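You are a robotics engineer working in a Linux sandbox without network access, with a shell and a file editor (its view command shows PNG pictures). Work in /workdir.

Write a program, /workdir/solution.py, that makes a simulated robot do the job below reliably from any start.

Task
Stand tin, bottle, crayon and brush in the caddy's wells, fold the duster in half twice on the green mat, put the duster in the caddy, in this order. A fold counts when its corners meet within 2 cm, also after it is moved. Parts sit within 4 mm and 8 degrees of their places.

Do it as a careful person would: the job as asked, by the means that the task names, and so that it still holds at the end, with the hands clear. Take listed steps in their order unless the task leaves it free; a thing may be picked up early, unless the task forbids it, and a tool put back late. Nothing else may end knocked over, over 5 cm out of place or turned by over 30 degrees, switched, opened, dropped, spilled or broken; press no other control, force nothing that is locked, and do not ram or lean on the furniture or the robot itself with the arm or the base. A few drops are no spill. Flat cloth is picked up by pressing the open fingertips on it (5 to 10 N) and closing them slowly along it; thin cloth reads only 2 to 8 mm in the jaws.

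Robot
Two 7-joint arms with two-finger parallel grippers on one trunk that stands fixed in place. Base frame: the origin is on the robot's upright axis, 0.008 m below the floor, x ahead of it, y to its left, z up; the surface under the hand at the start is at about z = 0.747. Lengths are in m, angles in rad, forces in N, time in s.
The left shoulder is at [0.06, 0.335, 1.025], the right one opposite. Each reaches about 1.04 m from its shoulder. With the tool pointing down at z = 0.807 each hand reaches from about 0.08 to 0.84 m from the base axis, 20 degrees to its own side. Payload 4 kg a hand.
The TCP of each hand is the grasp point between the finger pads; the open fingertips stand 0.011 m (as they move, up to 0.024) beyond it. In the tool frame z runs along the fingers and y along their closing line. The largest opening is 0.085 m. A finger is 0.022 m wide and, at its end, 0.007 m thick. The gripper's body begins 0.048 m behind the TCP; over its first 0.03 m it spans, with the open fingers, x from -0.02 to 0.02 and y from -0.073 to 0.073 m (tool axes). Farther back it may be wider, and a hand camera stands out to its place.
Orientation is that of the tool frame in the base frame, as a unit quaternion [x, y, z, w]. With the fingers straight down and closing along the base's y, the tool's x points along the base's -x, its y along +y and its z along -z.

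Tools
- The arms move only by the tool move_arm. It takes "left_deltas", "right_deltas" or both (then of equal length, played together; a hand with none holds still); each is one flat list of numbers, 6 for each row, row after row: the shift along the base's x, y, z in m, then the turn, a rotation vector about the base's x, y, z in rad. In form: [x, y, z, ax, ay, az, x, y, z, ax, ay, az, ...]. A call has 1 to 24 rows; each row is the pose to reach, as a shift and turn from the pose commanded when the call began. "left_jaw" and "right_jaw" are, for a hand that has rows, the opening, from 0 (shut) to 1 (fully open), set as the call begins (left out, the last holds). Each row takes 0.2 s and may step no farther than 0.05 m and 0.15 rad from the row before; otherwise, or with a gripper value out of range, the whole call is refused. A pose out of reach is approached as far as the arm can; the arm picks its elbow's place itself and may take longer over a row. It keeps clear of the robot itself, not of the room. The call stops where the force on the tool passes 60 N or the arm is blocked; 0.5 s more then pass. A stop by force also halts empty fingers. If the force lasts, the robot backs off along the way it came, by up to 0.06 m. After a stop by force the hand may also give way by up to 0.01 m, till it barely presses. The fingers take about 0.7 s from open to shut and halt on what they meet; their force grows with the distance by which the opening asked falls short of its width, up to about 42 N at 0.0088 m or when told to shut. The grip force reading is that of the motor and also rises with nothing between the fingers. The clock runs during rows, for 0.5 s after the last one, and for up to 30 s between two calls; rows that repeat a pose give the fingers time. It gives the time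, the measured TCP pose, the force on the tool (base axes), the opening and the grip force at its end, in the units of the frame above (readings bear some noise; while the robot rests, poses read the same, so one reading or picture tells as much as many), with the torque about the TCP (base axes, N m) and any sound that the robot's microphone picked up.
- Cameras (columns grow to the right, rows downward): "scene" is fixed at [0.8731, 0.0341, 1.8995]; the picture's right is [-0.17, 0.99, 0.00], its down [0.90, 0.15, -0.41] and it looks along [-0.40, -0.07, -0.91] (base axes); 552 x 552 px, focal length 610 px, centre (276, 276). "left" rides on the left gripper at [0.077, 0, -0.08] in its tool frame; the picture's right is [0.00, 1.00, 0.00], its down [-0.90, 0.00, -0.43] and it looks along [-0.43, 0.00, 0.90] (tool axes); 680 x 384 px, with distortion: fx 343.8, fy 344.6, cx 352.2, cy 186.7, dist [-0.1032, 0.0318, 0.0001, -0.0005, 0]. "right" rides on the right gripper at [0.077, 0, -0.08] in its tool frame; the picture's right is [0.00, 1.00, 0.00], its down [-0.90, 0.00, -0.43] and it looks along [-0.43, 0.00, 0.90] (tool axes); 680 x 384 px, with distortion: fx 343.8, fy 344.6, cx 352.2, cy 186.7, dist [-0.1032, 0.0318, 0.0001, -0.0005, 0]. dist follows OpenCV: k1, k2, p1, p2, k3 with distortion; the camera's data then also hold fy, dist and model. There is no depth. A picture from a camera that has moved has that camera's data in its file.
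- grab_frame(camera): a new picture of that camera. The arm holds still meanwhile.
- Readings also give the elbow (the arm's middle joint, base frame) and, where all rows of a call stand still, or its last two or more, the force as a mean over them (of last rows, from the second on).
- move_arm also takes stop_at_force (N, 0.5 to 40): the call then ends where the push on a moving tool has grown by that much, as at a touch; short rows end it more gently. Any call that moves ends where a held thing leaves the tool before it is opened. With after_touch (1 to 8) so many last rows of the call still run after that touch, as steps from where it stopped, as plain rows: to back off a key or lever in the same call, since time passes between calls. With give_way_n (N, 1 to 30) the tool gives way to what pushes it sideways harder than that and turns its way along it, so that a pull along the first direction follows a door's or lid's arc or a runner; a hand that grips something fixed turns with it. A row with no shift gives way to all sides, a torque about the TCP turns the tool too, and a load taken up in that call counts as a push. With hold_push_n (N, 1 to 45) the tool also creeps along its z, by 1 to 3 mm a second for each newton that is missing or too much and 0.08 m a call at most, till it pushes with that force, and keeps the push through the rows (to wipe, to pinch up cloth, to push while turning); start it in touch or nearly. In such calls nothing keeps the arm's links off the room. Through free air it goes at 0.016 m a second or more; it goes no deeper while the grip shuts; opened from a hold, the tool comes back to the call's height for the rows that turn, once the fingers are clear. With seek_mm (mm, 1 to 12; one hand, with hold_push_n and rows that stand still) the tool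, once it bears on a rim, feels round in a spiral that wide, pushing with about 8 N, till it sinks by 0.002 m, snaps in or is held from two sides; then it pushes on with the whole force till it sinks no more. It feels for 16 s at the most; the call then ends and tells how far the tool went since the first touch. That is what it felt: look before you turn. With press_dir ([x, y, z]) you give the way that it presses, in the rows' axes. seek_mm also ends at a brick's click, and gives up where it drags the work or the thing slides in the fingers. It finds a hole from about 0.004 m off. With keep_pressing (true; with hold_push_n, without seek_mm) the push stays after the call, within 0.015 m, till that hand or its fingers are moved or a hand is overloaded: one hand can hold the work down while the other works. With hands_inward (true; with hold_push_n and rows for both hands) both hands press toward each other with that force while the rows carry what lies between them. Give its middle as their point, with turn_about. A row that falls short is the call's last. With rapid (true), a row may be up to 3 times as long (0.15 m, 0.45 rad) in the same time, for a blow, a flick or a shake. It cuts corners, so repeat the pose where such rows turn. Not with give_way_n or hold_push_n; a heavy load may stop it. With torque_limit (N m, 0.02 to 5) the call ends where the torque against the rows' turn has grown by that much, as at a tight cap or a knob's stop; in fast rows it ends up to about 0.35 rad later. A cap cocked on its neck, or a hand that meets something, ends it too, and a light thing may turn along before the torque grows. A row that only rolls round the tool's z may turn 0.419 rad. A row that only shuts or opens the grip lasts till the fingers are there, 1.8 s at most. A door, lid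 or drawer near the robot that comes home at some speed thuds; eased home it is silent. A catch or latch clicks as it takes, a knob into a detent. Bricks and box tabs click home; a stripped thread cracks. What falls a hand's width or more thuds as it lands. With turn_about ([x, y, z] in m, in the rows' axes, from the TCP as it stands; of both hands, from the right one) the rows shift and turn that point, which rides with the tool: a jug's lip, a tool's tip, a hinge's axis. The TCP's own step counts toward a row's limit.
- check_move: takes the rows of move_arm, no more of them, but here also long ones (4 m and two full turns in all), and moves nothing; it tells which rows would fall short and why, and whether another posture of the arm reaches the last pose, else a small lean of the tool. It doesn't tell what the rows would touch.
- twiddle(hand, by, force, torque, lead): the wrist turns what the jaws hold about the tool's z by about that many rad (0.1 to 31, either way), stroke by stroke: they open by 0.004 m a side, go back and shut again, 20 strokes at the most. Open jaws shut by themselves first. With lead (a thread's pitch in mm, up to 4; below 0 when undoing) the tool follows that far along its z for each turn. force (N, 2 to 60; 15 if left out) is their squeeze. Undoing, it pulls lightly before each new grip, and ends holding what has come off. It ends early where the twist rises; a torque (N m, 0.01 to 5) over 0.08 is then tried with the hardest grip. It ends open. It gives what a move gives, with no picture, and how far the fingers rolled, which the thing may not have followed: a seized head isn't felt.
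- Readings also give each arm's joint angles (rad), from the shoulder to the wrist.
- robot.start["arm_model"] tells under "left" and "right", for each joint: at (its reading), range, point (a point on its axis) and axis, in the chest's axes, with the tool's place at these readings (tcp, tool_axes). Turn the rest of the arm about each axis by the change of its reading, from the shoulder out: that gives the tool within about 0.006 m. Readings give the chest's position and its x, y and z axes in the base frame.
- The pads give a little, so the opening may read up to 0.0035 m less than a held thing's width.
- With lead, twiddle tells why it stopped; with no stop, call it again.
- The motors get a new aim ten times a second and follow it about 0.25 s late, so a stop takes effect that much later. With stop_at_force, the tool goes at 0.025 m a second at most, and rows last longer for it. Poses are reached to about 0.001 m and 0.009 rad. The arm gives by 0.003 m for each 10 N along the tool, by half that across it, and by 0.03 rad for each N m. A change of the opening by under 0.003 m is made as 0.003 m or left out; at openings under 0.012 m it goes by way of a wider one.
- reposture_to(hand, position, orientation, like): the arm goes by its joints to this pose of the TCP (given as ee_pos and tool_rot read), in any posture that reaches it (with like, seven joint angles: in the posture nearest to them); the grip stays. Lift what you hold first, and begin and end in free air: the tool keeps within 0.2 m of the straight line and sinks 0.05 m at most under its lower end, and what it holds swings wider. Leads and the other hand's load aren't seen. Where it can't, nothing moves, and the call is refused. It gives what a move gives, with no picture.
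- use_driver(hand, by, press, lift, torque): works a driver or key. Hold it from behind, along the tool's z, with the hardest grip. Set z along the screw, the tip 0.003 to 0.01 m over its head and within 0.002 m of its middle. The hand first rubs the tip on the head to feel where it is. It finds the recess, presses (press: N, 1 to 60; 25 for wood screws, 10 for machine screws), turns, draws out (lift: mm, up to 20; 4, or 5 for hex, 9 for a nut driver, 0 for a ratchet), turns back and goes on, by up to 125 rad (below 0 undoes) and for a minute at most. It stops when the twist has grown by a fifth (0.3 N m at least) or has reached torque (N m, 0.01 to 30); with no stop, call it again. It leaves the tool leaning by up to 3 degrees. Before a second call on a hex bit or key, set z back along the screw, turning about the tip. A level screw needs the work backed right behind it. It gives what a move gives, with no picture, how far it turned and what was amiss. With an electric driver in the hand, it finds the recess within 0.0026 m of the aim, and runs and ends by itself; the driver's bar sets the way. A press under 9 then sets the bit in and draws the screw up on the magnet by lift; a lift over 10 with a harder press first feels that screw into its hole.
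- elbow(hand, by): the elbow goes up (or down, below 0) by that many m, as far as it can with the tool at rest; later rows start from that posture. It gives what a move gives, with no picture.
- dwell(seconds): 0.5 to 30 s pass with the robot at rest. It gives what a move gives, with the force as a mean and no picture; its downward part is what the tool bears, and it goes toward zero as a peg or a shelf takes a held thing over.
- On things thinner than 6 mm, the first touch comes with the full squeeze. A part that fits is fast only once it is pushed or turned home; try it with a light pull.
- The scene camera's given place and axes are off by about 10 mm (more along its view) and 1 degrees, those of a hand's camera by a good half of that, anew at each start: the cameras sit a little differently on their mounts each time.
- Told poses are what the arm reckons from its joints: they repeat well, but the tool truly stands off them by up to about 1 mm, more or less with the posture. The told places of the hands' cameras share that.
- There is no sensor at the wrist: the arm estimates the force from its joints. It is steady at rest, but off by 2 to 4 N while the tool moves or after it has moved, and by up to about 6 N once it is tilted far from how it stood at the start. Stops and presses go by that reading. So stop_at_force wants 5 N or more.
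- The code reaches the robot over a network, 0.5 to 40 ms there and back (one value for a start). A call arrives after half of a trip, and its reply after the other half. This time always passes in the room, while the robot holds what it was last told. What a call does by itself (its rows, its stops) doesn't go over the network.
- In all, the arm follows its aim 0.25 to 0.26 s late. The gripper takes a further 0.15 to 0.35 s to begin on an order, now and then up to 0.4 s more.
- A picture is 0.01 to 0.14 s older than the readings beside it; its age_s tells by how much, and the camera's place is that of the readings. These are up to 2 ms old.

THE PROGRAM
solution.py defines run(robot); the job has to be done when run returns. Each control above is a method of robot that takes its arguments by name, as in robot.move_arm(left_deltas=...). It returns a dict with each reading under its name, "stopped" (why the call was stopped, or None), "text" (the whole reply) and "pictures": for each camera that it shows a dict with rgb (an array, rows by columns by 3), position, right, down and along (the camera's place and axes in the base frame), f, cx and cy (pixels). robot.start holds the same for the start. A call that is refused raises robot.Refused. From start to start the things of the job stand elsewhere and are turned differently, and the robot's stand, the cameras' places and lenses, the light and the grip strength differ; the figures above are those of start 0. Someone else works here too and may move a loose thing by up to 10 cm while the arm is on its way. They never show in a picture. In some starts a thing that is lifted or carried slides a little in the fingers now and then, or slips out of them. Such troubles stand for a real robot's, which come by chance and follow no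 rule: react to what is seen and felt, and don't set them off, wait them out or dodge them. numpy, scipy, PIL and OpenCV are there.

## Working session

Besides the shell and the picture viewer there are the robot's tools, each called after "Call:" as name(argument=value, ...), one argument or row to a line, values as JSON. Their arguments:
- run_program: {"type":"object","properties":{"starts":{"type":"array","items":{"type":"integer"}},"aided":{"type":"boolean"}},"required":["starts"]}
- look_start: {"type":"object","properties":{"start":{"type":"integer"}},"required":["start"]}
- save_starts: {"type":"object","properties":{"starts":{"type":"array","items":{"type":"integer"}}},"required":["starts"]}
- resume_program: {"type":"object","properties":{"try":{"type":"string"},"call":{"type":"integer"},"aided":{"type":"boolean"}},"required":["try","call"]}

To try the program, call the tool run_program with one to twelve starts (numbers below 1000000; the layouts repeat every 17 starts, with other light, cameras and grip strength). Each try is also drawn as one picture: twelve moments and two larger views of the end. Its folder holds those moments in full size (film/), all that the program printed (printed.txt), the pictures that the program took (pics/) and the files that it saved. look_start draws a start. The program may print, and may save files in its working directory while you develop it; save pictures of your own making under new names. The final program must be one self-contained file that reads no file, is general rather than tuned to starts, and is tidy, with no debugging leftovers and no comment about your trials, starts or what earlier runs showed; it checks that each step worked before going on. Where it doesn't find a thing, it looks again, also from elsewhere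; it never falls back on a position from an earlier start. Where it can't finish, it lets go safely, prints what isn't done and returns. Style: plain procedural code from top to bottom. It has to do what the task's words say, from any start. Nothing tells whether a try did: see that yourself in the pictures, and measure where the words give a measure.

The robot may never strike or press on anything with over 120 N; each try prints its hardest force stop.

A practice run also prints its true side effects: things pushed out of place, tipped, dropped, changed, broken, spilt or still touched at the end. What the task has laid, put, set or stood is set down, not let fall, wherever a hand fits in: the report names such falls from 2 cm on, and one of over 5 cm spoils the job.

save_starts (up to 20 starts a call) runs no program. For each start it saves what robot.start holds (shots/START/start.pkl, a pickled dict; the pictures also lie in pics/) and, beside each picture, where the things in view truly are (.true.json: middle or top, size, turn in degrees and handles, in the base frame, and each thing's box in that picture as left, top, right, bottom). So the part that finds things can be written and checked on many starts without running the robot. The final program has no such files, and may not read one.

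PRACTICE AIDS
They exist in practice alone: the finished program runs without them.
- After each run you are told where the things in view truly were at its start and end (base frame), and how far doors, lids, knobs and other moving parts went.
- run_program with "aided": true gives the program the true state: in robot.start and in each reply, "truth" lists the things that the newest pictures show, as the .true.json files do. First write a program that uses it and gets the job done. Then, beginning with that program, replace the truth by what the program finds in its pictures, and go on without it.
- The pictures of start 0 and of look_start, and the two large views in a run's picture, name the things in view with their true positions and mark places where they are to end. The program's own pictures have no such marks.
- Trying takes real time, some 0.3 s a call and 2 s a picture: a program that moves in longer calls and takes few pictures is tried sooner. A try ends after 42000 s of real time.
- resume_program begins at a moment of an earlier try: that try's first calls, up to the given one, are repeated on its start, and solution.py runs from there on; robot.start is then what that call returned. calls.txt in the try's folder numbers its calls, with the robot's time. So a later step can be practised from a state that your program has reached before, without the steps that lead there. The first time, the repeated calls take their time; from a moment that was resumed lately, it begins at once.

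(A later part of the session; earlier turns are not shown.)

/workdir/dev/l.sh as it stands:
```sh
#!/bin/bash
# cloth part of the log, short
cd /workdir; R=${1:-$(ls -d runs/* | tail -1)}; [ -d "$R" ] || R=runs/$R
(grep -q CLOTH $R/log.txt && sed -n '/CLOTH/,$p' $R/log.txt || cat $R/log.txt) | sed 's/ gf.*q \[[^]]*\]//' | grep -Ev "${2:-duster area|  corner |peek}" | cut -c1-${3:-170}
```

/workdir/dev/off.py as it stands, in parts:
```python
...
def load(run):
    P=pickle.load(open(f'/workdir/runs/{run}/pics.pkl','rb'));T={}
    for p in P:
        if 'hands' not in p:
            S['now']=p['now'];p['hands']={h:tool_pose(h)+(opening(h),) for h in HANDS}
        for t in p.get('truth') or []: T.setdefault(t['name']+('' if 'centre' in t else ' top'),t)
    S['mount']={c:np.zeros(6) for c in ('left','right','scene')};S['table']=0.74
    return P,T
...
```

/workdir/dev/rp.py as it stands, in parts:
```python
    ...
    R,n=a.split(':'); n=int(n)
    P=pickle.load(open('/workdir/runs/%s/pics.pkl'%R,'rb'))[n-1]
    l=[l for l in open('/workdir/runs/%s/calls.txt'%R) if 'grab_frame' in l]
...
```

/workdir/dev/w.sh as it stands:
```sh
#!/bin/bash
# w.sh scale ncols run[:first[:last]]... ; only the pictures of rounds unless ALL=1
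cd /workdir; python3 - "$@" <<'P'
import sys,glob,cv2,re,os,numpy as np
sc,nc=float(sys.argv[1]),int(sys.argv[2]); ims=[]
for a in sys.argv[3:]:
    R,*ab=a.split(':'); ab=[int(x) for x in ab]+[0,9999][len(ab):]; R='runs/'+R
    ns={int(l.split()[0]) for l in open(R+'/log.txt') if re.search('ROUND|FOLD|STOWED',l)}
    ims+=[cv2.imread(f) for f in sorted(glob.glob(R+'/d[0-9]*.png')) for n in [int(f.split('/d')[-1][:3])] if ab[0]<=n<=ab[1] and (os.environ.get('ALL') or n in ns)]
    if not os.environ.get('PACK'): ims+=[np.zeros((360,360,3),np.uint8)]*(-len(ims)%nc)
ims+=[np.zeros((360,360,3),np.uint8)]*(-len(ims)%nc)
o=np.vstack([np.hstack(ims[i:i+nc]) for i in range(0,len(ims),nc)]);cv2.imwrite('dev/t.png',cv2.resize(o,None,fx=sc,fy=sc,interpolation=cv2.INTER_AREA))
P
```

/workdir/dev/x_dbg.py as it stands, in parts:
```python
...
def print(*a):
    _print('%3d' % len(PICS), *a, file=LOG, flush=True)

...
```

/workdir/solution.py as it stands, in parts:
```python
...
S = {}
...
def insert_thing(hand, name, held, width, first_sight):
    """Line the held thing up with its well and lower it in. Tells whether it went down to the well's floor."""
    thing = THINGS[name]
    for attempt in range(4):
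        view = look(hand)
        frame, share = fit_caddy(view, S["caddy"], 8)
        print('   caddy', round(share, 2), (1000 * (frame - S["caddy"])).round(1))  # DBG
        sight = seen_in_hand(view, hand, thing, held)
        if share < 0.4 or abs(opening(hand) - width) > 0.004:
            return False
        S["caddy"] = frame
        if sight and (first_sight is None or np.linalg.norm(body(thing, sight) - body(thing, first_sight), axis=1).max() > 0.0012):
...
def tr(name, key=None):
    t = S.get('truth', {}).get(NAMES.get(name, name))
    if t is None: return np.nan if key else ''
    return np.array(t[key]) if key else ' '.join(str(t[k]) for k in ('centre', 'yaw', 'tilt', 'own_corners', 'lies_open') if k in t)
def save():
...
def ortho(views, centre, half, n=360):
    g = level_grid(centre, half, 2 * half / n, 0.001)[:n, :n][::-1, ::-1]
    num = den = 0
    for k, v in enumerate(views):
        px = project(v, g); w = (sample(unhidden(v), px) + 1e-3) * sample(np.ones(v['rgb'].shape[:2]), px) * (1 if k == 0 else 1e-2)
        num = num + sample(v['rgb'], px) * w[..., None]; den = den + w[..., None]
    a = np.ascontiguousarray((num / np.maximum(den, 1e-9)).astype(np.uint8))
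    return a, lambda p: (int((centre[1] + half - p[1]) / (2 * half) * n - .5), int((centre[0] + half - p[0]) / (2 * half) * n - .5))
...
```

Call:
run_program(
  starts=[100,101,102,103,104,105,106,107,108,109,110,111],
  aided=true,
)

```text
start 100: the program ran to its end; ended at 2897 s after 1650 calls; force stops 0; side effects: none; picture: runs/051_start100/film.png
truly, at the start (base frame, m): caddy middle [0.529, -0.422, 0.749], turned -89.0 degrees; wax tin middle [0.427, -0.189, 0.751], turned -100.0 degrees; oil bottle middle [0.419, -0.064, 0.776], turned -96.0 degrees; filler crayon middle [0.716, -0.242, 0.769], turned 93.0 degrees; buffing brush middle [0.612, -0.231, 0.753], turned -18.0 degrees; duster middle [0.596, 0.168, 0.754], its own corners [[0.713, 0.137, 0.737], [0.615, 0.157, 0.737], [0.447, 0.153, 0.737], [0.62, 0.241, 0.737]], 27% lying open; green mat top [0.687, -0.132, 0.736], turned 83.0 degrees; caddy top [0.496, -0.423, 0.741], turned 91.0 degrees; short divider middle [0.557, -0.634, 0.752], turned -97.0 degrees; short divider middle [0.551, -0.676, 0.752], turned -97.0 degrees; long divider middle [0.426, -0.673, 0.752], turned -97.0 degrees; drawer pull middle [0.355, -0.638, 0.757], turned -97.0 degrees; drawer side middle [0.546, -0.719, 0.764], turned -97.0 degrees; drawer side middle [0.54, -0.763, 0.764], turned -97.0 degrees
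truly, at the end (base frame, m): caddy middle [0.529, -0.422, 0.749], turned -89.0 degrees; wax tin middle [0.642, -0.34, 0.763], turned -112.0 degrees; oil bottle middle [0.642, -0.401, 0.788], turned -80.0 degrees; filler crayon middle [0.644, -0.454, 0.781], turned 16.0 degrees; buffing brush middle [0.645, -0.51, 0.765], turned -177.0 degrees; duster middle [0.647, 0.055, 0.746], its own corners [[0.638, 0.006, 0.749], [0.497, -0.056, 0.746], [0.675, 0.044, 0.737], [0.772, 0.096, 0.747]], 47% lying open; green mat top [0.687, -0.132, 0.736], turned 83.0 degrees; caddy top [0.496, -0.423, 0.741], turned 91.0 degrees; scrap tray middle [0.537, 0.382, 0.747], turned -97.0 degrees; cherry insert middle [0.532, 0.526, 0.773], turned -97.0 degrees
FAILED the duster would not lie flat

start 101: the program ran to its end; ended at 1866 s after 1067 calls; force stops 0; side effects: none; picture: runs/051_start101/film.png
truly, at the start (base frame, m): caddy middle [0.448, -0.195, 0.745], turned -89.0 degrees; wax tin middle [0.307, -0.003, 0.746], turned 177.0 degrees; oil bottle middle [0.591, 0.029, 0.771], turned -64.0 degrees; filler crayon middle [0.288, 0.205, 0.765], turned -57.0 degrees; buffing brush middle [0.352, 0.071, 0.748], turned 112.0 degrees; duster middle [0.457, 0.343, 0.753], its own corners [[0.583, 0.358, 0.736], [0.483, 0.352, 0.732], [0.397, 0.232, 0.732], [0.466, 0.397, 0.759]], 24% lying open; green mat top [0.581, 0.129, 0.732], turned 94.0 degrees; caddy top [0.415, -0.196, 0.737], turned 91.0 degrees; short divider middle [0.549, -0.389, 0.747], turned -86.0 degrees; short divider middle [0.551, -0.431, 0.747], turned -86.0 degrees; drawer side middle [0.554, -0.474, 0.76], turned -86.0 degrees
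truly, at the end (base frame, m): caddy middle [0.448, -0.195, 0.745], turned -89.0 degrees; wax tin middle [0.56, -0.112, 0.758], turned 136.0 degrees; oil bottle middle [0.561, -0.174, 0.783], turned -35.0 degrees; filler crayon middle [0.563, -0.226, 0.777], turned -56.0 degrees; buffing brush middle [0.564, -0.283, 0.76], turned -179.0 degrees; duster middle [0.37, -0.113, 0.745], its own corners [[0.404, 0.046, 0.742], [0.486, -0.237, 0.741], [0.471, -0.242, 0.738], [0.379, 0.038, 0.756]], 44% lying open; green mat top [0.581, 0.129, 0.732], turned 94.0 degrees; caddy top [0.415, -0.196, 0.737], turned 91.0 degrees; drawer pull middle [0.351, -0.432, 0.752], turned -86.0 degrees; long divider middle [0.428, -0.452, 0.747], turned -86.0 degrees; short divider middle [0.549, -0.389, 0.747], turned -86.0 degrees; short divider middle [0.551, -0.431, 0.747], turned -86.0 degrees; drawer pull middle [0.355, -0.492, 0.752], turned -86.0 degrees; drawer side middle [0.554, -0.474, 0.76], turned -86.0 degrees; drawer side middle [0.557, -0.519, 0.76], turned -86.0 degrees

start 102: the program ran to its end; ended at 1608 s after 925 calls; force stops 0; side effects: none; picture: runs/051_start102/film.png
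truly, at the start (base frame, m): caddy middle [0.52, -0.303, 0.756], turned -90.0 degrees; wax tin middle [0.63, -0.096, 0.757], turned 56.0 degrees; oil bottle middle [0.489, 0.094, 0.782], turned 161.0 degrees; filler crayon middle [0.357, -0.072, 0.776], turned -85.0 degrees; buffing brush middle [0.454, -0.053, 0.759], turned -118.0 degrees; duster middle [0.513, 0.214, 0.759], its own corners [[0.633, 0.247, 0.745], [0.535, 0.224, 0.743], [0.391, 0.116, 0.743], [0.512, 0.274, 0.743]], 25% lying open; green mat top [0.649, -0.023, 0.743], turned 89.0 degrees; caddy top [0.487, -0.303, 0.748], turned 90.0 degrees; scrap tray middle [0.447, 0.472, 0.754], turned -91.0 degrees
truly, at the end (base frame, m): caddy middle [0.46, -0.324, 0.756], turned -90.0 degrees; wax tin middle [0.573, -0.243, 0.769], turned 42.0 degrees; oil bottle middle [0.574, -0.305, 0.794], turned 163.0 degrees; filler crayon middle [0.575, -0.358, 0.788], turned 175.0 degrees; buffing brush middle [0.575, -0.413, 0.771], turned -180.0 degrees; duster middle [0.429, -0.329, 0.759], its own corners [[0.494, -0.397, 0.755], [0.49, -0.374, 0.753], [0.501, -0.398, 0.758], [0.478, -0.377, 0.748]], 22% lying open; green mat top [0.649, -0.023, 0.743], turned 89.0 degrees; caddy top [0.427, -0.324, 0.748], turned 90.0 degrees; drawer pull middle [0.371, -0.561, 0.763], turned -91.0 degrees; long divider middle [0.446, -0.588, 0.758], turned -91.0 degrees; drawer pull middle [0.37, -0.621, 0.763], turned -91.0 degrees; short divider middle [0.572, -0.536, 0.758], turned -91.0 degrees; short divider middle [0.571, -0.578, 0.758], turned -91.0 degrees; drawer side middle [0.57, -0.621, 0.771], turned -91.0 degrees; drawer side middle [0.569, -0.666, 0.771], turned -91.0 degrees

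start 103: the program ran to its end; ended at 2500 s after 1357 calls; force stops 0; side effects: none; picture: runs/051_start103/film.png
truly, at the start (base frame, m): caddy middle [0.531, -0.255, 0.76], turned -82.0 degrees; wax tin middle [0.651, -0.068, 0.761], turned 115.0 degrees; oil bottle middle [0.569, -0.01, 0.786], turned -135.0 degrees; filler crayon middle [0.477, 0.09, 0.78], turned -122.0 degrees; buffing brush middle [0.391, -0.058, 0.763], turned 42.0 degrees; duster middle [0.501, 0.246, 0.766], its own corners [[0.6, 0.312, 0.749], [0.522, 0.251, 0.747], [0.428, 0.105, 0.747], [0.507, 0.301, 0.749]], 25% lying open; green mat top [0.618, 0.039, 0.747], turned 96.0 degrees; caddy top [0.499, -0.259, 0.752], turned 98.0 degrees; short divider middle [0.608, -0.48, 0.762], turned -84.0 degrees; short divider middle [0.612, -0.522, 0.762], turned -84.0 degrees; long divider middle [0.49, -0.548, 0.762], turned -84.0 degrees; drawer side middle [0.617, -0.565, 0.775], turned -84.0 degrees
truly, at the end (base frame, m): caddy middle [0.565, -0.299, 0.76], turned -83.0 degrees; wax tin middle [0.668, -0.205, 0.773], turned 96.0 degrees; oil bottle middle [0.676, -0.266, 0.798], turned -111.0 degrees; filler crayon middle [0.683, -0.319, 0.792], turned 141.0 degrees; buffing brush middle [0.689, -0.374, 0.775], turned 6.0 degrees; duster middle [0.538, 0.049, 0.752], its own corners [[0.691, -0.082, 0.755], [0.679, 0.163, 0.763], [0.407, 0.12, 0.766], [0.414, -0.063, 0.747]], 71% lying open; green mat top [0.618, 0.039, 0.747], turned 96.0 degrees; caddy top [0.532, -0.304, 0.752], turned 97.0 degrees; short divider middle [0.608, -0.48, 0.762], turned -84.0 degrees
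FAILED the duster would not lie flat

start 104: the program ran to its end; ended at 3062 s after 1678 calls; force stops 1, the hardest at 71 N; side effects: none; picture: runs/051_start104/film.png
truly, at the start (base frame, m): caddy middle [0.625, -0.274, 0.757], turned -80.0 degrees; wax tin middle [0.49, -0.112, 0.758], turned 163.0 degrees; oil bottle middle [0.617, -0.022, 0.783], turned 168.0 degrees; filler crayon middle [0.589, -0.128, 0.777], turned 173.0 degrees; buffing brush middle [0.561, 0.058, 0.76], turned 101.0 degrees; duster middle [0.52, 0.252, 0.762], its own corners [[0.632, 0.278, 0.744], [0.528, 0.262, 0.744], [0.391, 0.161, 0.744], [0.537, 0.309, 0.747]], 26% lying open; green mat top [0.706, 0.01, 0.744], turned 99.0 degrees; caddy top [0.592, -0.279, 0.749], turned 100.0 degrees; scrap tray middle [0.419, 0.462, 0.755], turned -81.0 degrees; drawer pull middle [0.526, -0.569, 0.764], turned -81.0 degrees
truly, at the end (base frame, m): caddy middle [0.625, -0.274, 0.757], turned -80.0 degrees; wax tin middle [0.725, -0.176, 0.77], turned 146.0 degrees; oil bottle middle [0.735, -0.238, 0.795], turned 87.0 degrees; filler crayon middle [0.744, -0.289, 0.789], turned 51.0 degrees; buffing brush middle [0.752, -0.342, 0.772], turned 11.0 degrees; duster middle [0.618, 0.11, 0.753], its own corners [[0.612, 0.097, 0.755], [0.514, -0.024, 0.751], [0.604, 0.073, 0.751], [0.73, 0.268, 0.76]], 56% lying open; green mat top [0.706, 0.01, 0.744], turned 99.0 degrees; caddy top [0.592, -0.279, 0.749], turned 100.0 degrees; scrap tray middle [0.419, 0.462, 0.755], turned -81.0 degrees
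FAILED the duster would not lie flat

start 105: the program ran to its end; ended at 3285 s after 1833 calls; force stops 0; side effects: none; picture: runs/051_start105/film.png
truly, at the start (base frame, m): caddy middle [0.572, -0.255, 0.762], turned -89.0 degrees; wax tin middle [0.335, -0.208, 0.764], turned 110.0 degrees; oil bottle middle [0.563, -0.01, 0.789], turned 88.0 degrees; filler crayon middle [0.345, -0.102, 0.782], turned 124.0 degrees; buffing brush middle [0.424, 0.009, 0.766], turned 34.0 degrees; duster middle [0.537, 0.18, 0.769], its own corners [[0.644, 0.217, 0.75], [0.554, 0.187, 0.75], [0.489, 0.108, 0.754], [0.551, 0.218, 0.76]], 20% lying open; green mat top [0.622, -0.061, 0.749], turned 88.0 degrees; caddy top [0.539, -0.256, 0.754], turned 91.0 degrees; short divider middle [0.543, -0.573, 0.765], turned -92.0 degrees; scrap tray middle [0.422, 0.435, 0.76], turned -92.0 degrees; drawer pull middle [0.342, -0.598, 0.77], turned -92.0 degrees
truly, at the end (base frame, m): caddy middle [0.572, -0.256, 0.762], turned -89.0 degrees; wax tin middle [0.684, -0.173, 0.776], turned 7.0 degrees; oil bottle middle [0.687, -0.234, 0.801], turned 106.0 degrees; filler crayon middle [0.688, -0.286, 0.794], turned 137.0 degrees; buffing brush middle [0.689, -0.343, 0.778], turned -175.0 degrees; duster middle [0.602, 0.143, 0.761], its own corners [[0.588, 0.069, 0.756], [0.57, 0.221, 0.758], [0.48, 0.141, 0.75], [0.542, 0.054, 0.756]], 34% lying open; green mat top [0.622, -0.061, 0.749], turned 88.0 degrees; caddy top [0.539, -0.257, 0.754], turned 91.0 degrees; drawer pull middle [0.342, -0.598, 0.77], turned -92.0 degrees; drawer pull middle [0.34, -0.658, 0.77], turned -92.0 degrees; scrap tray middle [0.422, 0.435, 0.76], turned -92.0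 degrees; long divider middle [0.416, -0.625, 0.765], turned -92.0 degrees; shelf unit middle [0.59, 0.566, 0.797], turned -92.0 degrees; short divider middle [0.543, -0.573, 0.765], turned -92.0 degrees; drawer side middle [0.54, -0.658, 0.777], turned -92.0 degrees; short divider middle [0.542, -0.615, 0.765], turned -92.0 degrees
FAILED the duster would not lie flat

start 106: the program ran to its end; ended at 2502 s after 1425 calls; force stops 0; side effects: none; picture: runs/051_start106/film.png
truly, at the start (base frame, m): caddy middle [0.743, -0.21, 0.746], turned 94.0 degrees; wax tin middle [0.628, -0.019, 0.747], turned -160.0 degrees; oil bottle middle [0.593, 0.092, 0.773], turned 9.0 degrees; filler crayon middle [0.527, -0.165, 0.766], turned 31.0 degrees; buffing brush middle [0.426, 0.028, 0.749], turned 114.0 degrees; duster middle [0.47, 0.297, 0.752], its own corners [[0.595, 0.311, 0.736], [0.495, 0.295, 0.734], [0.363, 0.205, 0.734], [0.486, 0.342, 0.734]], 25% lying open; green mat top [0.686, 0.054, 0.733], turned 102.0 degrees; caddy top [0.776, -0.208, 0.738], turned -86.0 degrees; drawer pull middle [0.538, -0.534, 0.754], turned -78.0 degrees; short divider middle [0.728, -0.463, 0.749], turned -78.0 degrees; long divider middle [0.617, -0.543, 0.749], turned -78.0 degrees
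truly, at the end (base frame, m): caddy middle [0.743, -0.21, 0.746], turned 94.0 degrees; wax tin middle [0.634, -0.298, 0.76], turned 177.0 degrees; oil bottle middle [0.631, -0.235, 0.785], turned 26.0 degrees; filler crayon middle [0.626, -0.183, 0.778], turned 81.0 degrees; buffing brush middle [0.624, -0.128, 0.761], turned -176.0 degrees; duster middle [0.484, 0.109, 0.735], its own corners [[0.661, -0.012, 0.738], [0.42, -0.037, 0.736], [0.354, 0.234, 0.757], [0.589, 0.279, 0.743]], 85% lying open; green mat top [0.686, 0.054, 0.733], turned 102.0 degrees; caddy top [0.776, -0.208, 0.738], turned -86.0 degrees; cherry insert middle [0.322, 0.624, 0.77], turned -78.0 degrees; cherry insert middle [0.371, 0.635, 0.77], turned -78.0 degrees; cherry insert middle [0.42, 0.645, 0.77], turned -78.0 degrees; scrap tray middle [0.374, 0.489, 0.744], turned -78.0 degrees; shelf unit middle [0.508, 0.655, 0.781], turned -78.0 degrees
FAILED the duster would not lie flat

start 107: the program ran to its end; ended at 1613 s after 954 calls; force stops 0; side effects: none; picture: runs/051_start107/film.png
truly, at the start (base frame, m): caddy middle [0.691, -0.337, 0.759], turned -108.0 degrees; wax tin middle [0.711, -0.089, 0.761], turned 138.0 degrees; oil bottle middle [0.523, -0.134, 0.786], turned 33.0 degrees; filler crayon middle [0.466, -0.216, 0.779], turned 11.0 degrees; buffing brush middle [0.465, -0.054, 0.763], turned -159.0 degrees; duster middle [0.574, 0.148, 0.764], its own corners [[0.695, 0.167, 0.75], [0.602, 0.155, 0.747], [0.468, 0.046, 0.747], [0.599, 0.199, 0.747]], 25% lying open; green mat top [0.73, -0.123, 0.746], turned 88.0 degrees; caddy top [0.659, -0.327, 0.751], turned 72.0 degrees; drawer pull middle [0.444, -0.657, 0.767],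 turned -92.0 degrees; short divider middle [0.645, -0.635, 0.762], turned -92.0 degrees; long divider middle [0.518, -0.685, 0.762], turned -92.0 degrees; scrap tray middle [0.535, 0.375, 0.757], turned -92.0 degrees; short divider middle [0.643, -0.677, 0.762], turned -92.0 degrees; drawer pull middle [0.442, -0.717, 0.767], turned -92.0 degrees
truly, at the end (base frame, m): caddy middle [0.691, -0.337, 0.759], turned -108.0 degrees; wax tin middle [0.824, -0.297, 0.773], turned 122.0 degrees; oil bottle middle [0.806, -0.356, 0.798], turned 19.0 degrees; filler crayon middle [0.79, -0.405, 0.791], turned 64.0 degrees; buffing brush middle [0.772, -0.459, 0.775], turned 162.0 degrees; duster middle [0.66, -0.314, 0.761], its own corners [[0.691, -0.403, 0.762], [0.683, -0.377, 0.752], [0.7, -0.401, 0.759], [0.685, -0.399, 0.755]], 23% lying open; green mat top [0.73, -0.123, 0.746], turned 88.0 degrees; caddy top [0.659, -0.327, 0.751], turned 72.0 degrees; short divider middle [0.645, -0.635, 0.762], turned -92.0 degrees; short divider middle [0.643, -0.677, 0.762], turned -92.0 degrees; drawer side middle [0.642, -0.72, 0.774], turned -92.0 degrees; long divider middle [0.518, -0.685, 0.762], turned -92.0 degrees; drawer pull middle [0.444, -0.657, 0.767], turned -92.0 degrees; drawer side middle [0.64, -0.765, 0.774], turned -92.0 degrees

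start 108: the program ran to its end; ended at 2114 s after 1094 calls; force stops 0; side effects: none; picture: runs/051_start108/film.png
truly, at the start (base frame, m): caddy middle [0.56, -0.394, 0.752], turned -94.0 degrees; wax tin middle [0.687, -0.182, 0.753], turned 175.0 degrees; oil bottle middle [0.567, -0.223, 0.778], turned -139.0 degrees; filler crayon middle [0.671, -0.087, 0.772], turned -92.0 degrees; buffing brush middle [0.472, -0.118, 0.755], turned -67.0 degrees; duster middle [0.602, 0.101, 0.76], its own corners [[0.708, 0.139, 0.741], [0.63, 0.099, 0.739], [0.484, 0.029, 0.739], [0.631, 0.167, 0.739]], 24% lying open; green mat top [0.725, -0.088, 0.739], turned 87.0 degrees; caddy top [0.527, -0.392, 0.744], turned 86.0 degrees; drawer pull middle [0.436, -0.62, 0.759], turned -93.0 degrees; short divider middle [0.637, -0.599, 0.754], turned -93.0 degrees; long divider middle [0.51, -0.649, 0.754], turned -93.0 degrees; short divider middle [0.635, -0.641, 0.754], turned -93.0 degrees; drawer pull middle [0.433, -0.68, 0.759], turned -93.0 degrees; drawer side middle [0.633, -0.684, 0.767], turned -93.0 degrees
truly, at the end (base frame, m): caddy middle [0.604, -0.41, 0.752], turned -94.0 degrees; wax tin middle [0.724, -0.34, 0.765], turned 139.0 degrees; oil bottle middle [0.72, -0.401, 0.79], turned -111.0 degrees; filler crayon middle [0.716, -0.453, 0.784], turned -169.0 degrees; buffing brush middle [0.711, -0.509, 0.767], turned 175.0 degrees; duster middle [0.582, 0.063, 0.745], its own corners [[0.45, -0.088, 0.748], [0.53, 0.095, 0.742], [0.672, 0.215, 0.746], [0.737, -0.057, 0.739]], 70% lying open; green mat top [0.725, -0.088, 0.739], turned 87.0 degrees; caddy top [0.571, -0.408, 0.744], turned 86.0 degrees; scrap tray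 middle [0.532, 0.412, 0.75], turned -93.0 degrees
FAILED the duster would not lie flat

start 109: the program ran to its end; ended at 1617 s after 921 calls; force stops 0; side effects: none; picture: runs/051_start109/film.png
truly, at the start (base frame, m): caddy middle [0.574, -0.454, 0.757], turned -110.0 degrees; wax tin middle [0.596, -0.234, 0.759], turned -120.0 degrees; oil bottle middle [0.516, -0.048, 0.784], turned 117.0 degrees; filler crayon middle [0.448, -0.14, 0.777], turned -85.0 degrees; buffing brush middle [0.693, -0.225, 0.761], turned -62.0 degrees; duster middle [0.603, 0.074, 0.764], its own corners [[0.723, 0.096, 0.745], [0.628, 0.071, 0.745], [0.505, -0.026, 0.745], [0.583, 0.154, 0.745]], 25% lying open; green mat top [0.654, -0.172, 0.744], turned 77.0 degrees; caddy top [0.543, -0.442, 0.749], turned 70.0 degrees; short divider middle [0.478, -0.66, 0.76], turned -103.0 degrees; scrap tray middle [0.551, 0.353, 0.755], turned -103.0 degrees; short divider middle [0.469, -0.701, 0.76], turned -103.0 degrees; long divider middle [0.344, -0.687, 0.76], turned -103.0 degrees; drawer side middle [0.459, -0.743, 0.772], turned -103.0 degrees
truly, at the end (base frame, m): caddy middle [0.574, -0.454, 0.757], turned -110.0 degrees; wax tin middle [0.709, -0.419, 0.771], turned -142.0 degrees; oil bottle middle [0.688, -0.476, 0.796], turned 109.0 degrees; filler crayon middle [0.671, -0.524, 0.789], turned -78.0 degrees; buffing brush middle [0.65, -0.577, 0.773], turned 160.0 degrees; duster middle [0.534, 0.017, 0.752], its own corners [[0.628, 0.076, 0.751], [0.576, 0.109, 0.749], [0.603, 0.096, 0.745], [0.591, 0.073, 0.748]], 26% lying open; green mat top [0.654, -0.172, 0.744], turned 77.0 degrees; caddy top [0.543, -0.442, 0.749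], turned 70.0 degrees; scrap tray middle [0.551, 0.353, 0.755], turned -103.0 degrees

start 110: the program ran to its end; ended at 1808 s after 1018 calls; force stops 0; side effects: none; picture: runs/051_start110/film.png
truly, at the start (base frame, m): caddy middle [0.536, -0.235, 0.75], turned -89.0 degrees; wax tin middle [0.401, -0.064, 0.751], turned -117.0 degrees; oil bottle middle [0.626, -0.057, 0.776], turned -116.0 degrees; filler crayon middle [0.646, 0.094, 0.77], turned -62.0 degrees; buffing brush middle [0.727, -0.075, 0.753], turned 85.0 degrees; duster middle [0.57, 0.241, 0.756], its own corners [[0.655, 0.319, 0.738], [0.579, 0.268, 0.737], [0.515, 0.105, 0.737], [0.53, 0.306, 0.737]], 26% lying open; green mat top [0.682, 0.086, 0.737], turned 93.0 degrees; caddy top [0.503, -0.235, 0.742], turned 91.0 degrees
truly, at the end (base frame, m): caddy middle [0.538, -0.245, 0.75], turned -86.0 degrees; wax tin middle [0.647, -0.157, 0.763], turned -141.0 degrees; oil bottle middle [0.65, -0.219, 0.788], turned -95.0 degrees; filler crayon middle [0.654, -0.271, 0.782], turned -27.0 degrees; buffing brush middle [0.657, -0.327, 0.765], turned -176.0 degrees; duster middle [0.62, 0.16, 0.746], its own corners [[0.559, 0.144, 0.737], [0.742, 0.304, 0.737], [0.608, 0.19, 0.738], [0.521, 0.011, 0.737]], 49% lying open; green mat top [0.682, 0.086, 0.737], turned 93.0 degrees; caddy top [0.505, -0.247, 0.742], turned 94.0 degrees; scrap tray middle [0.445, 0.566, 0.748], turned -87.0 degrees
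FAILED the duster would not lie flat

start 111: the program ran to its end; ended at 350 s after 188 calls; force stops 0; side effects: none; picture: runs/051_start111/film.png
truly, at the start (base frame, m): caddy middle [0.65, -0.247, 0.745], turned -83.0 degrees; wax tin middle [0.73, 0.034, 0.746], turned 69.0 degrees; oil bottle middle [0.419, -0.089, 0.771], turned -35.0 degrees; filler crayon middle [0.628, -0.038, 0.765], turned 32.0 degrees; buffing brush middle [0.438, 0.008, 0.748], turned 139.0 degrees; duster middle [0.494, 0.223, 0.747], its own corners [[0.59, 0.293, 0.732], [0.486, 0.231, 0.732], [0.417, 0.109, 0.732], [0.555, 0.178, 0.732]], 26% lying open; green mat top [0.693, 0.015, 0.732], turned 104.0 degrees; caddy top [0.618, -0.251, 0.737], turned 97.0 degrees; scrap tray middle [0.362, 0.435, 0.743], turned -76.0 degrees; drawer pull middle [0.573, -0.579, 0.753], turned -76.0 degrees
truly, at the end (base frame, m): caddy middle [0.612, -0.212, 0.745], turned -85.0 degrees; wax tin middle [0.719, -0.121, 0.758], turned 64.0 degrees; oil bottle middle [0.724, -0.184, 0.783], turned -11.0 degrees; filler crayon middle [0.728, -0.234, 0.777], turned 69.0 degrees; buffing brush middle [0.734, -0.29, 0.76], turned 5.0 degrees; duster middle [0.494, 0.223, 0.747], its own corners [[0.59, 0.293, 0.732], [0.486, 0.231, 0.732], [0.417, 0.109, 0.732], [0.555, 0.178, 0.732]], 26% lying open; green mat top [0.693, 0.015, 0.732], turned 104.0 degrees; caddy top [0.579, -0.214, 0.737], turned 95.0 degrees; cherry insert middle [0.304, 0.568, 0.769], turned -76.0 degrees; cherry insert middle [0.256, 0.556, 0.769], turned -76.0 degrees; cherry insert middle [0.353, 0.581, 0.769], turned -76.0 degrees; scrap tray middle [0.362, 0.435, 0.743], turned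 -76.0 degrees
FAILED the brush was not found
```

```bash
cd /workdir; cat > dev/s.py <<'P'
import sys,glob,re
for R in sorted(glob.glob('/workdir/runs/%s*'%sys.argv[1])):
    o=[]
    for l in open(R+'/log.txt'):
        if 'CLOTH' in l: o=[]
        elif 'ROUND' in l: o.append(' '+re.search(r'area (\S+)',l).group(1).replace('0.','').replace('1.0','10'))
        elif 'by hem' in l: o.append('O' if 'over' in l else 'H')
        elif 'kite' in l: m=re.search(r'kite \[ *(\d+)',l); o.append('K'+(m.group(1)[:2] if m else '-'))
        elif 'fetch' in l: o.append('F')
        elif 'untuck' in l: o.append('t')
        elif 'uncurl' in l: o.append('c')
        elif 'CYCLE' in l: o.append(' <%d>\n   '%l.count('True'))
        elif 'FAILED' in l: o.append(' FAILED')
    print(R[18:],''.join(o))
P
python3 dev/s.py 051
```

```text
start100  24ttK- 36H 32 34K33 29H 28F 39H 34ttK- 47ttK37 43H 50ttK- 37H 78H 90 95 93 90O 72H 84 92c 92 95c 95 98 <3>
    22F 32K34 53ttK- 43tK39 54ttK- 32H 37H 62H 62H 69H 69H 39K41 50H 81 86H 89 94ct 96 96ct 96H 95 98t 99 99t 100O 94 98t 99 99t 99O 86 84t 85O 28H 27ttK- 39K31 36F 27K- 31K- 31K34 FAILED
start101  19ttK- 43K34 31K- 32 32H 35F 25tK39 57H 71H 92 98c 94 97c 94H 40H 46tK34 41H 65H 82 96 98 97 98 <2>
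    24F 26K31 32K37 44tK40 46H 62H 87 96 98 99 98H 95 98 98 <2>
   
start102  23K40 42 42H 37 39H 65H 92 99c 97 100 <3>
    19F 25K30 38K41 55K34 47H 50K37 47H 36F 29ttK36 41H 50H 87 97c 97 99cc 97H 93 99 <3>
   
start103  24K40 49H 48H 74H 94 99 <3>
    21F 23ttK- 32H 39K- 28K- 27K34 34ttK39 49H 73K41 59H 74K42 50F 36F 33K38 38ttK- 38K36 34K33 31F 21K36 40ttK- 45tK39 49K33 41K39 63H 67H 89 97t 96 98ct 97O 83 82cct 82O 81 80t 83 82t 82O 82 78H FAILED
start104  22K42 49H 60H 91 92cc 92O 79H 93 97cc 96 97cc 94H 93 98ct 97 97O 86 94c 91 96 97 <3>
    22F 30H 30H 30K38 29K35 44H 65H 84 93c 90 96ct 96 98ct 96O 33K- 27K34 30H 63H 73H 77H 84 63K42 51F 27K41 56ttK- 54ttK- 57ttK- 55H 63H 79H 79H 24ttK- 34ttK- 37F 28ttK- 34H 43K32 34K32 27K40 44ttK- FAILED
start105  17K36 39H 77H 87 91tt 95 95t 95H 93 96c 96 96O 94 98cc 95O 81 83 80H 93 97c 94 96c 95H 94 89ct 91H 90 95c 93 96c 93H 94 97c 94H 93 97 <3>
    21F 26K37 64H 84 71tK38 43H 78H 86 91cc 88 92c 92 93H 83 97ct 97 98ct 97O 77H 82 85t 87 88ct 87O 71H 71K40 47H 29F 24K- 26ttK- 34K33 46K34 49ttK- 53K33 58H 74H 68ttK- 43K37 52K41 48F FAILED
start106  22K41 47H 64H 87 98 <3>
    16F 22K- 31H 35tK32 38H 46H 77H 89 95 96 95H 92 97 <2>
    26K- 24K- 19K- 21K- 21F 32H 29K- 28ttK42 38tK41 49H 69H 75H 92 98t 99 100t 99O 88 90t 94 97t 98 98O 81 85tt 85 81O 67H 82 88t 88 88O 82 80H 92 98t 98 98O 84 84ct FAILED
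start107  23ttK- 34H 59H 87 96t 98 <3>
    20F 36 35K40 37ttK- 45H 45H 45K40 44H 56H 90 99t 99 99O 83 83c 82O 77H 80 89 86 88H 84 86 86 86H 95 98 <3>
   
start108  23K32 32H 45K41 55H 77H 95 98c 94O 32K- 30K- 38H 55K38 49H 54ttK- 60K38 55 55 55H 57F 24K37 50H 56H 59H 62H 62K39 48H 48F 27ttK36 41H 48H 40ttK- 52K38 53H 66H 88 68ttK- 46K- 22K27 28K38 39H FAILED
start109  24K41 56H 95 100c 97 101c 97H 96 100c 95H 98 100c 96 100 <3>
    24F 24K31 37ttK32 40H 37K28 35K31 38K38 52H 58H 58H 58K41 57H 85 80t 86O 85 78H 91 98 <1>
   
start110  25K42 58H 69H 81 87cct 89 89ct 87F 25ttK- 44K42 48K- 20F 23tK41 57H 89 94cc 94 98cc 96 98H 93 100tt 100 99O 83 85t 85 81O 73H 79 79 79F 25ttK- 31 31H 33K30 31F 35ttK- 37H 43ttK- FAILED
start111  FAILED
```

```bash
cd /workdir; PACK=1 dev/w.sh 0.5 9 051_start110 051_start108
```

```text
(no output)
```

View /workdir/dev/t.png

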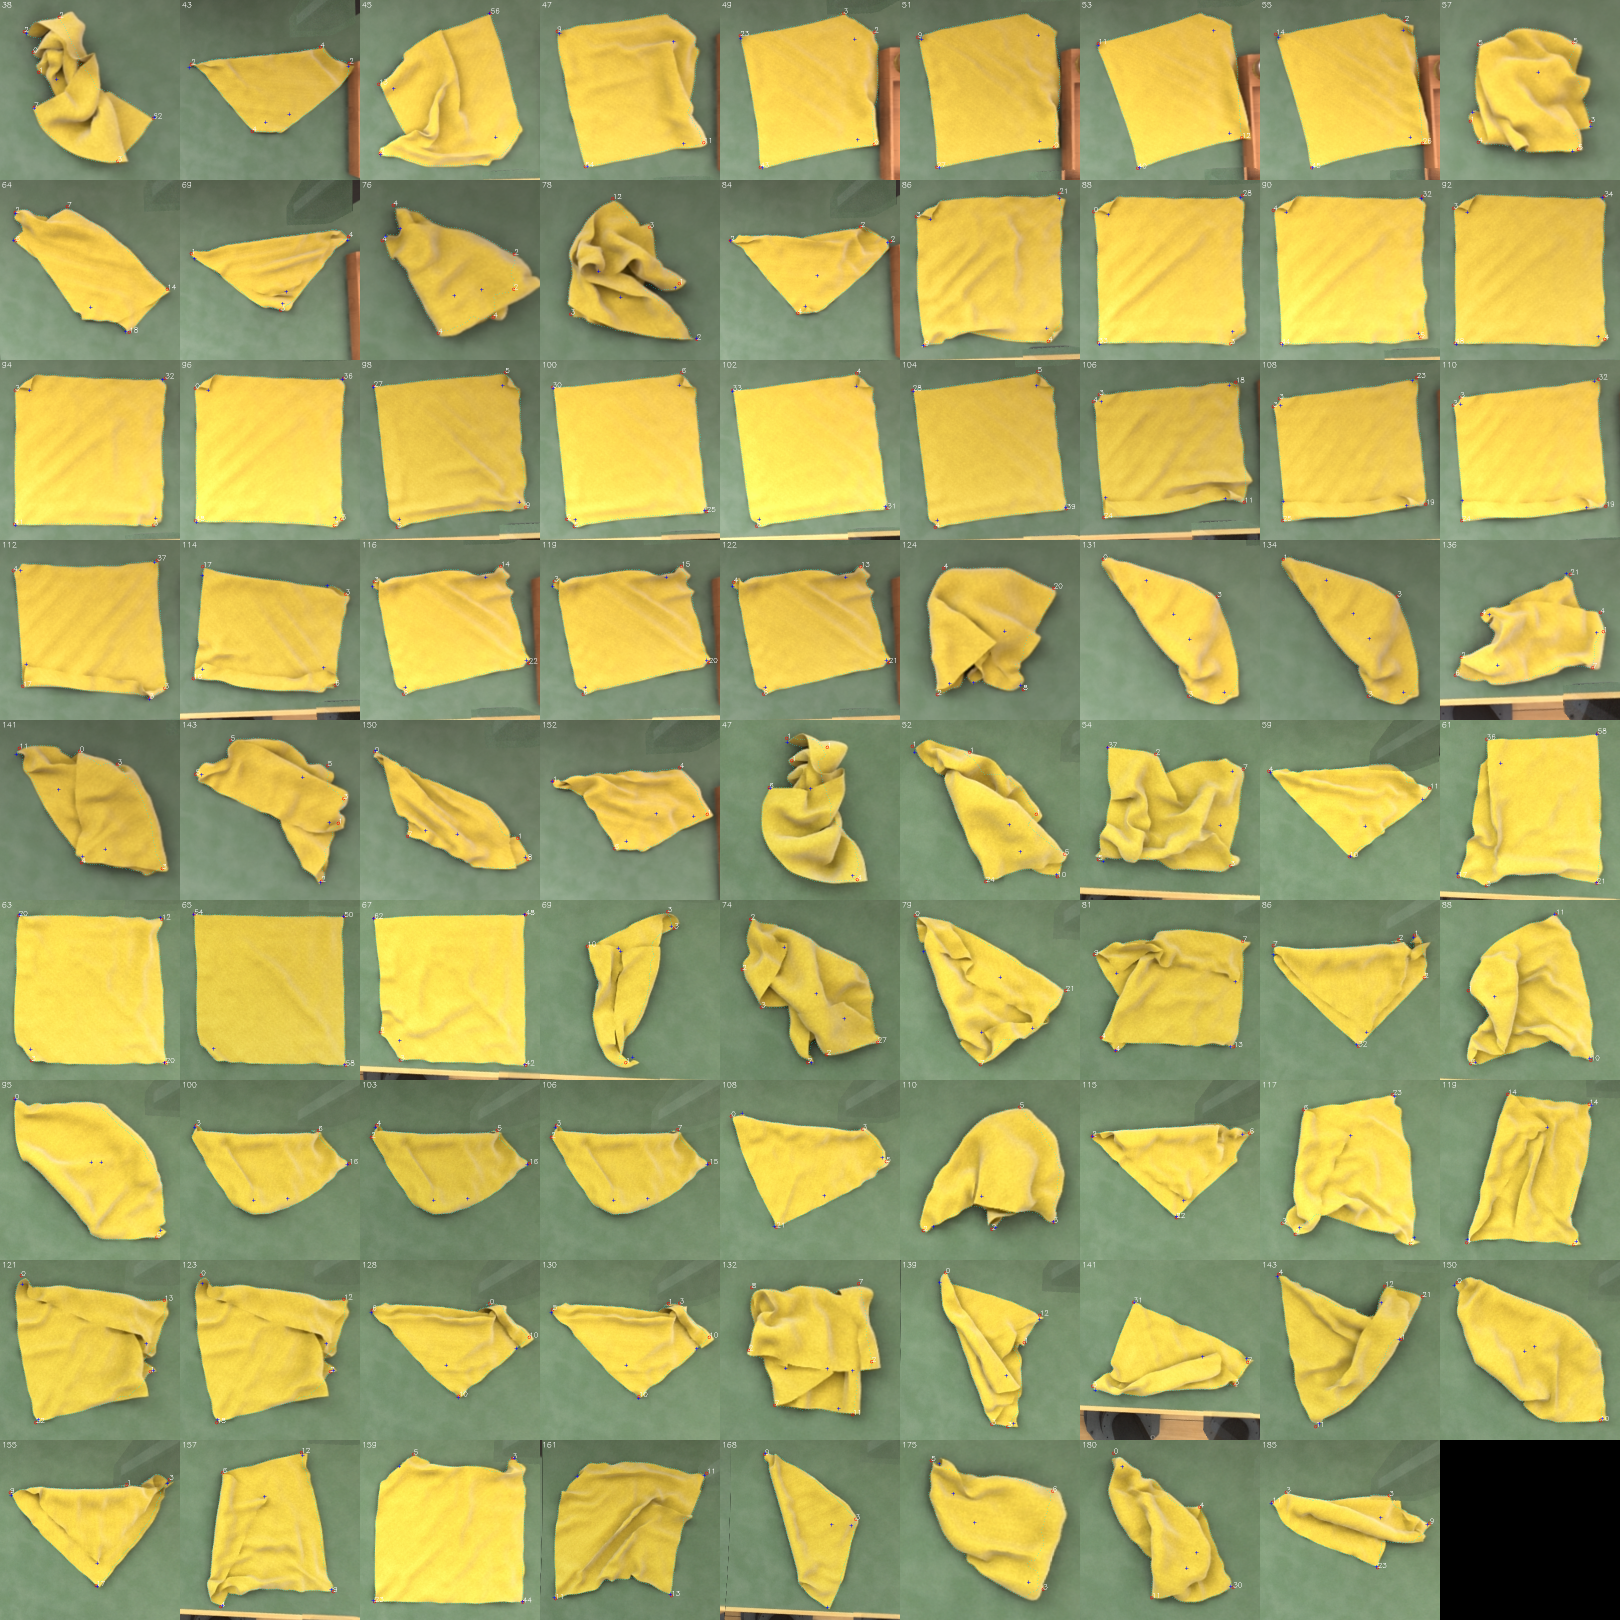

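```bash
cd /workdir; cat > dev/zoom.py <<'P'
# zoom.py run half pics... : all four true corners per picture (columns = pictures)
import pickle,numpy as np,cv2,sys,os
os.chdir('/tmp'); sys.path.insert(0,'/workdir')
import solution as s
P=pickle.load(open('/workdir/runs/%s/pics.pkl'%sys.argv[1],'rb')); half=float(sys.argv[2]); cols=[]; K=eval(os.environ.get('K','range(4)'))
for n in map(int,sys.argv[3:]):
    p=P[n-1]; s.S.update(p['S']); ims=[]
    oc=np.array([t for t in p['truth'] if t['name']=='duster'][0]['own_corners'])
    for c in oc[list(K)]:
        a,px=s.ortho([p],c,half,int(os.environ.get('N',200)))
        a=np.clip((a-np.percentile(a,80,axis=(0,1)))*1.8+[215,200,110],0,255).astype(np.uint8)
        cv2.circle(a,px(c),2,(255,0,0)); cv2.putText(a,'%d z%.0f'%(n,1000*(c[2]-s.S['table'])),(3,14),0,.45,(255,255,255)); ims.append(a)
    cols.append(np.vstack(ims))
cv2.imwrite('/workdir/dev/t.png',np.hstack(cols)[...,::-1])
P
python3 dev/zoom.py 051_start110 0.04 83 86 94 99 100 103 104 108; dev/l.sh 051_start110 "duster area|  corner " 120| awk '$1>=78 && $1<=104' | sed 's/depth.*//'
```

```text
 78 ROUND 12 760.1 area 0.23 0000 h [ 4  1  4 13] 
 79    pinched {'left': ([0.542, 0.1], 0.0026)}
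 80   peek [0.0026, 0.0851] gaps [216, 262, 211, 161, 417, 56] z [ 1.  5. 23. 15.]
 81    untuck right [ 0.448 -0.011  0.737] 0.015
 82    kite [419 313 164  74]
 82    pinched {'right': ([0.505, 0.005], 0.0019)}
 84 ROUND 13 851.1 area 0.57 0000 h [ 6 -2  8 12] 
 84    by hem 
 84    pinched {'left': ([0.68, 0.25], 0.0019), 'right': ([0.545, 0.132], 0.0019)}
 86 ROUND 14 888.1 area 0.89 0101 h [ 9  0 13  8] 
 88 ROUND 15 906.6 area 0.94 1000 h [-1 12 -2 81] 
 88    uncurl right [ 0.41  -0.036  0.737] 0.022
 88    pinched {'right': ([0.417, -0.029], 0.0016)}
 88    uncurl left [0.684 0.249 0.737] 0.026
 88   !stop 951.8 left [0.6802, 0.2468, 0.7606] F [-0.5, -0.8, 1.1] w 0.0 ['stopped in row 6 (left hand): the held thing
 88    pinched {'left': ([0.679, 0.245], 0.0)}
 90 ROUND 16 963.0 area 0.94 0101 h [10 -1 27 -1] 
 92 ROUND 17 981.2 area 0.98 1000 h [-2 12 -2 83] 
 92    uncurl right [ 0.397 -0.052  0.737] 0.015
 92    pinched {'right': ([0.41, -0.041], 0.0019)}
 92    uncurl left [0.686 0.241 0.737] 0.024
 92    pinched {'left': ([0.68, 0.236], 0.0)}
 94 ROUND 18 1032.4 area 0.96 1000 h [-2 13 -1  5] 
 96 ROUND 19 1050.5 area 0.98 1010 h [-1 12 -3 86] 
 96    by hem 
 96    pinched {'left': ([0.446, -0.03], 0.0019), 'right': ([0.689, -0.051], 0.0026)}
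 98 ROUND 20 1090.8 area 0.93 1010 h [ 6  6 11  4] 
100 ROUND 21 1109.9 area 1.00 1010 h [6 3 4 2] 
100    untuck left [0.375 0.247 0.737] 0.015
100    untuck right [ 0.701 -0.012  0.737] 0.022
102 ROUND 22 1152.3 area 1.00 1010 h [5 3 3 2] 
104 ROUND 23 1170.7 area 0.99 1010 h [5 3 3 2] 
104    by hem over
104    pinched {'right': ([0.686, 0.035], 0.0019), 'left': ([0.671, 0.273], 0.0019)}
```

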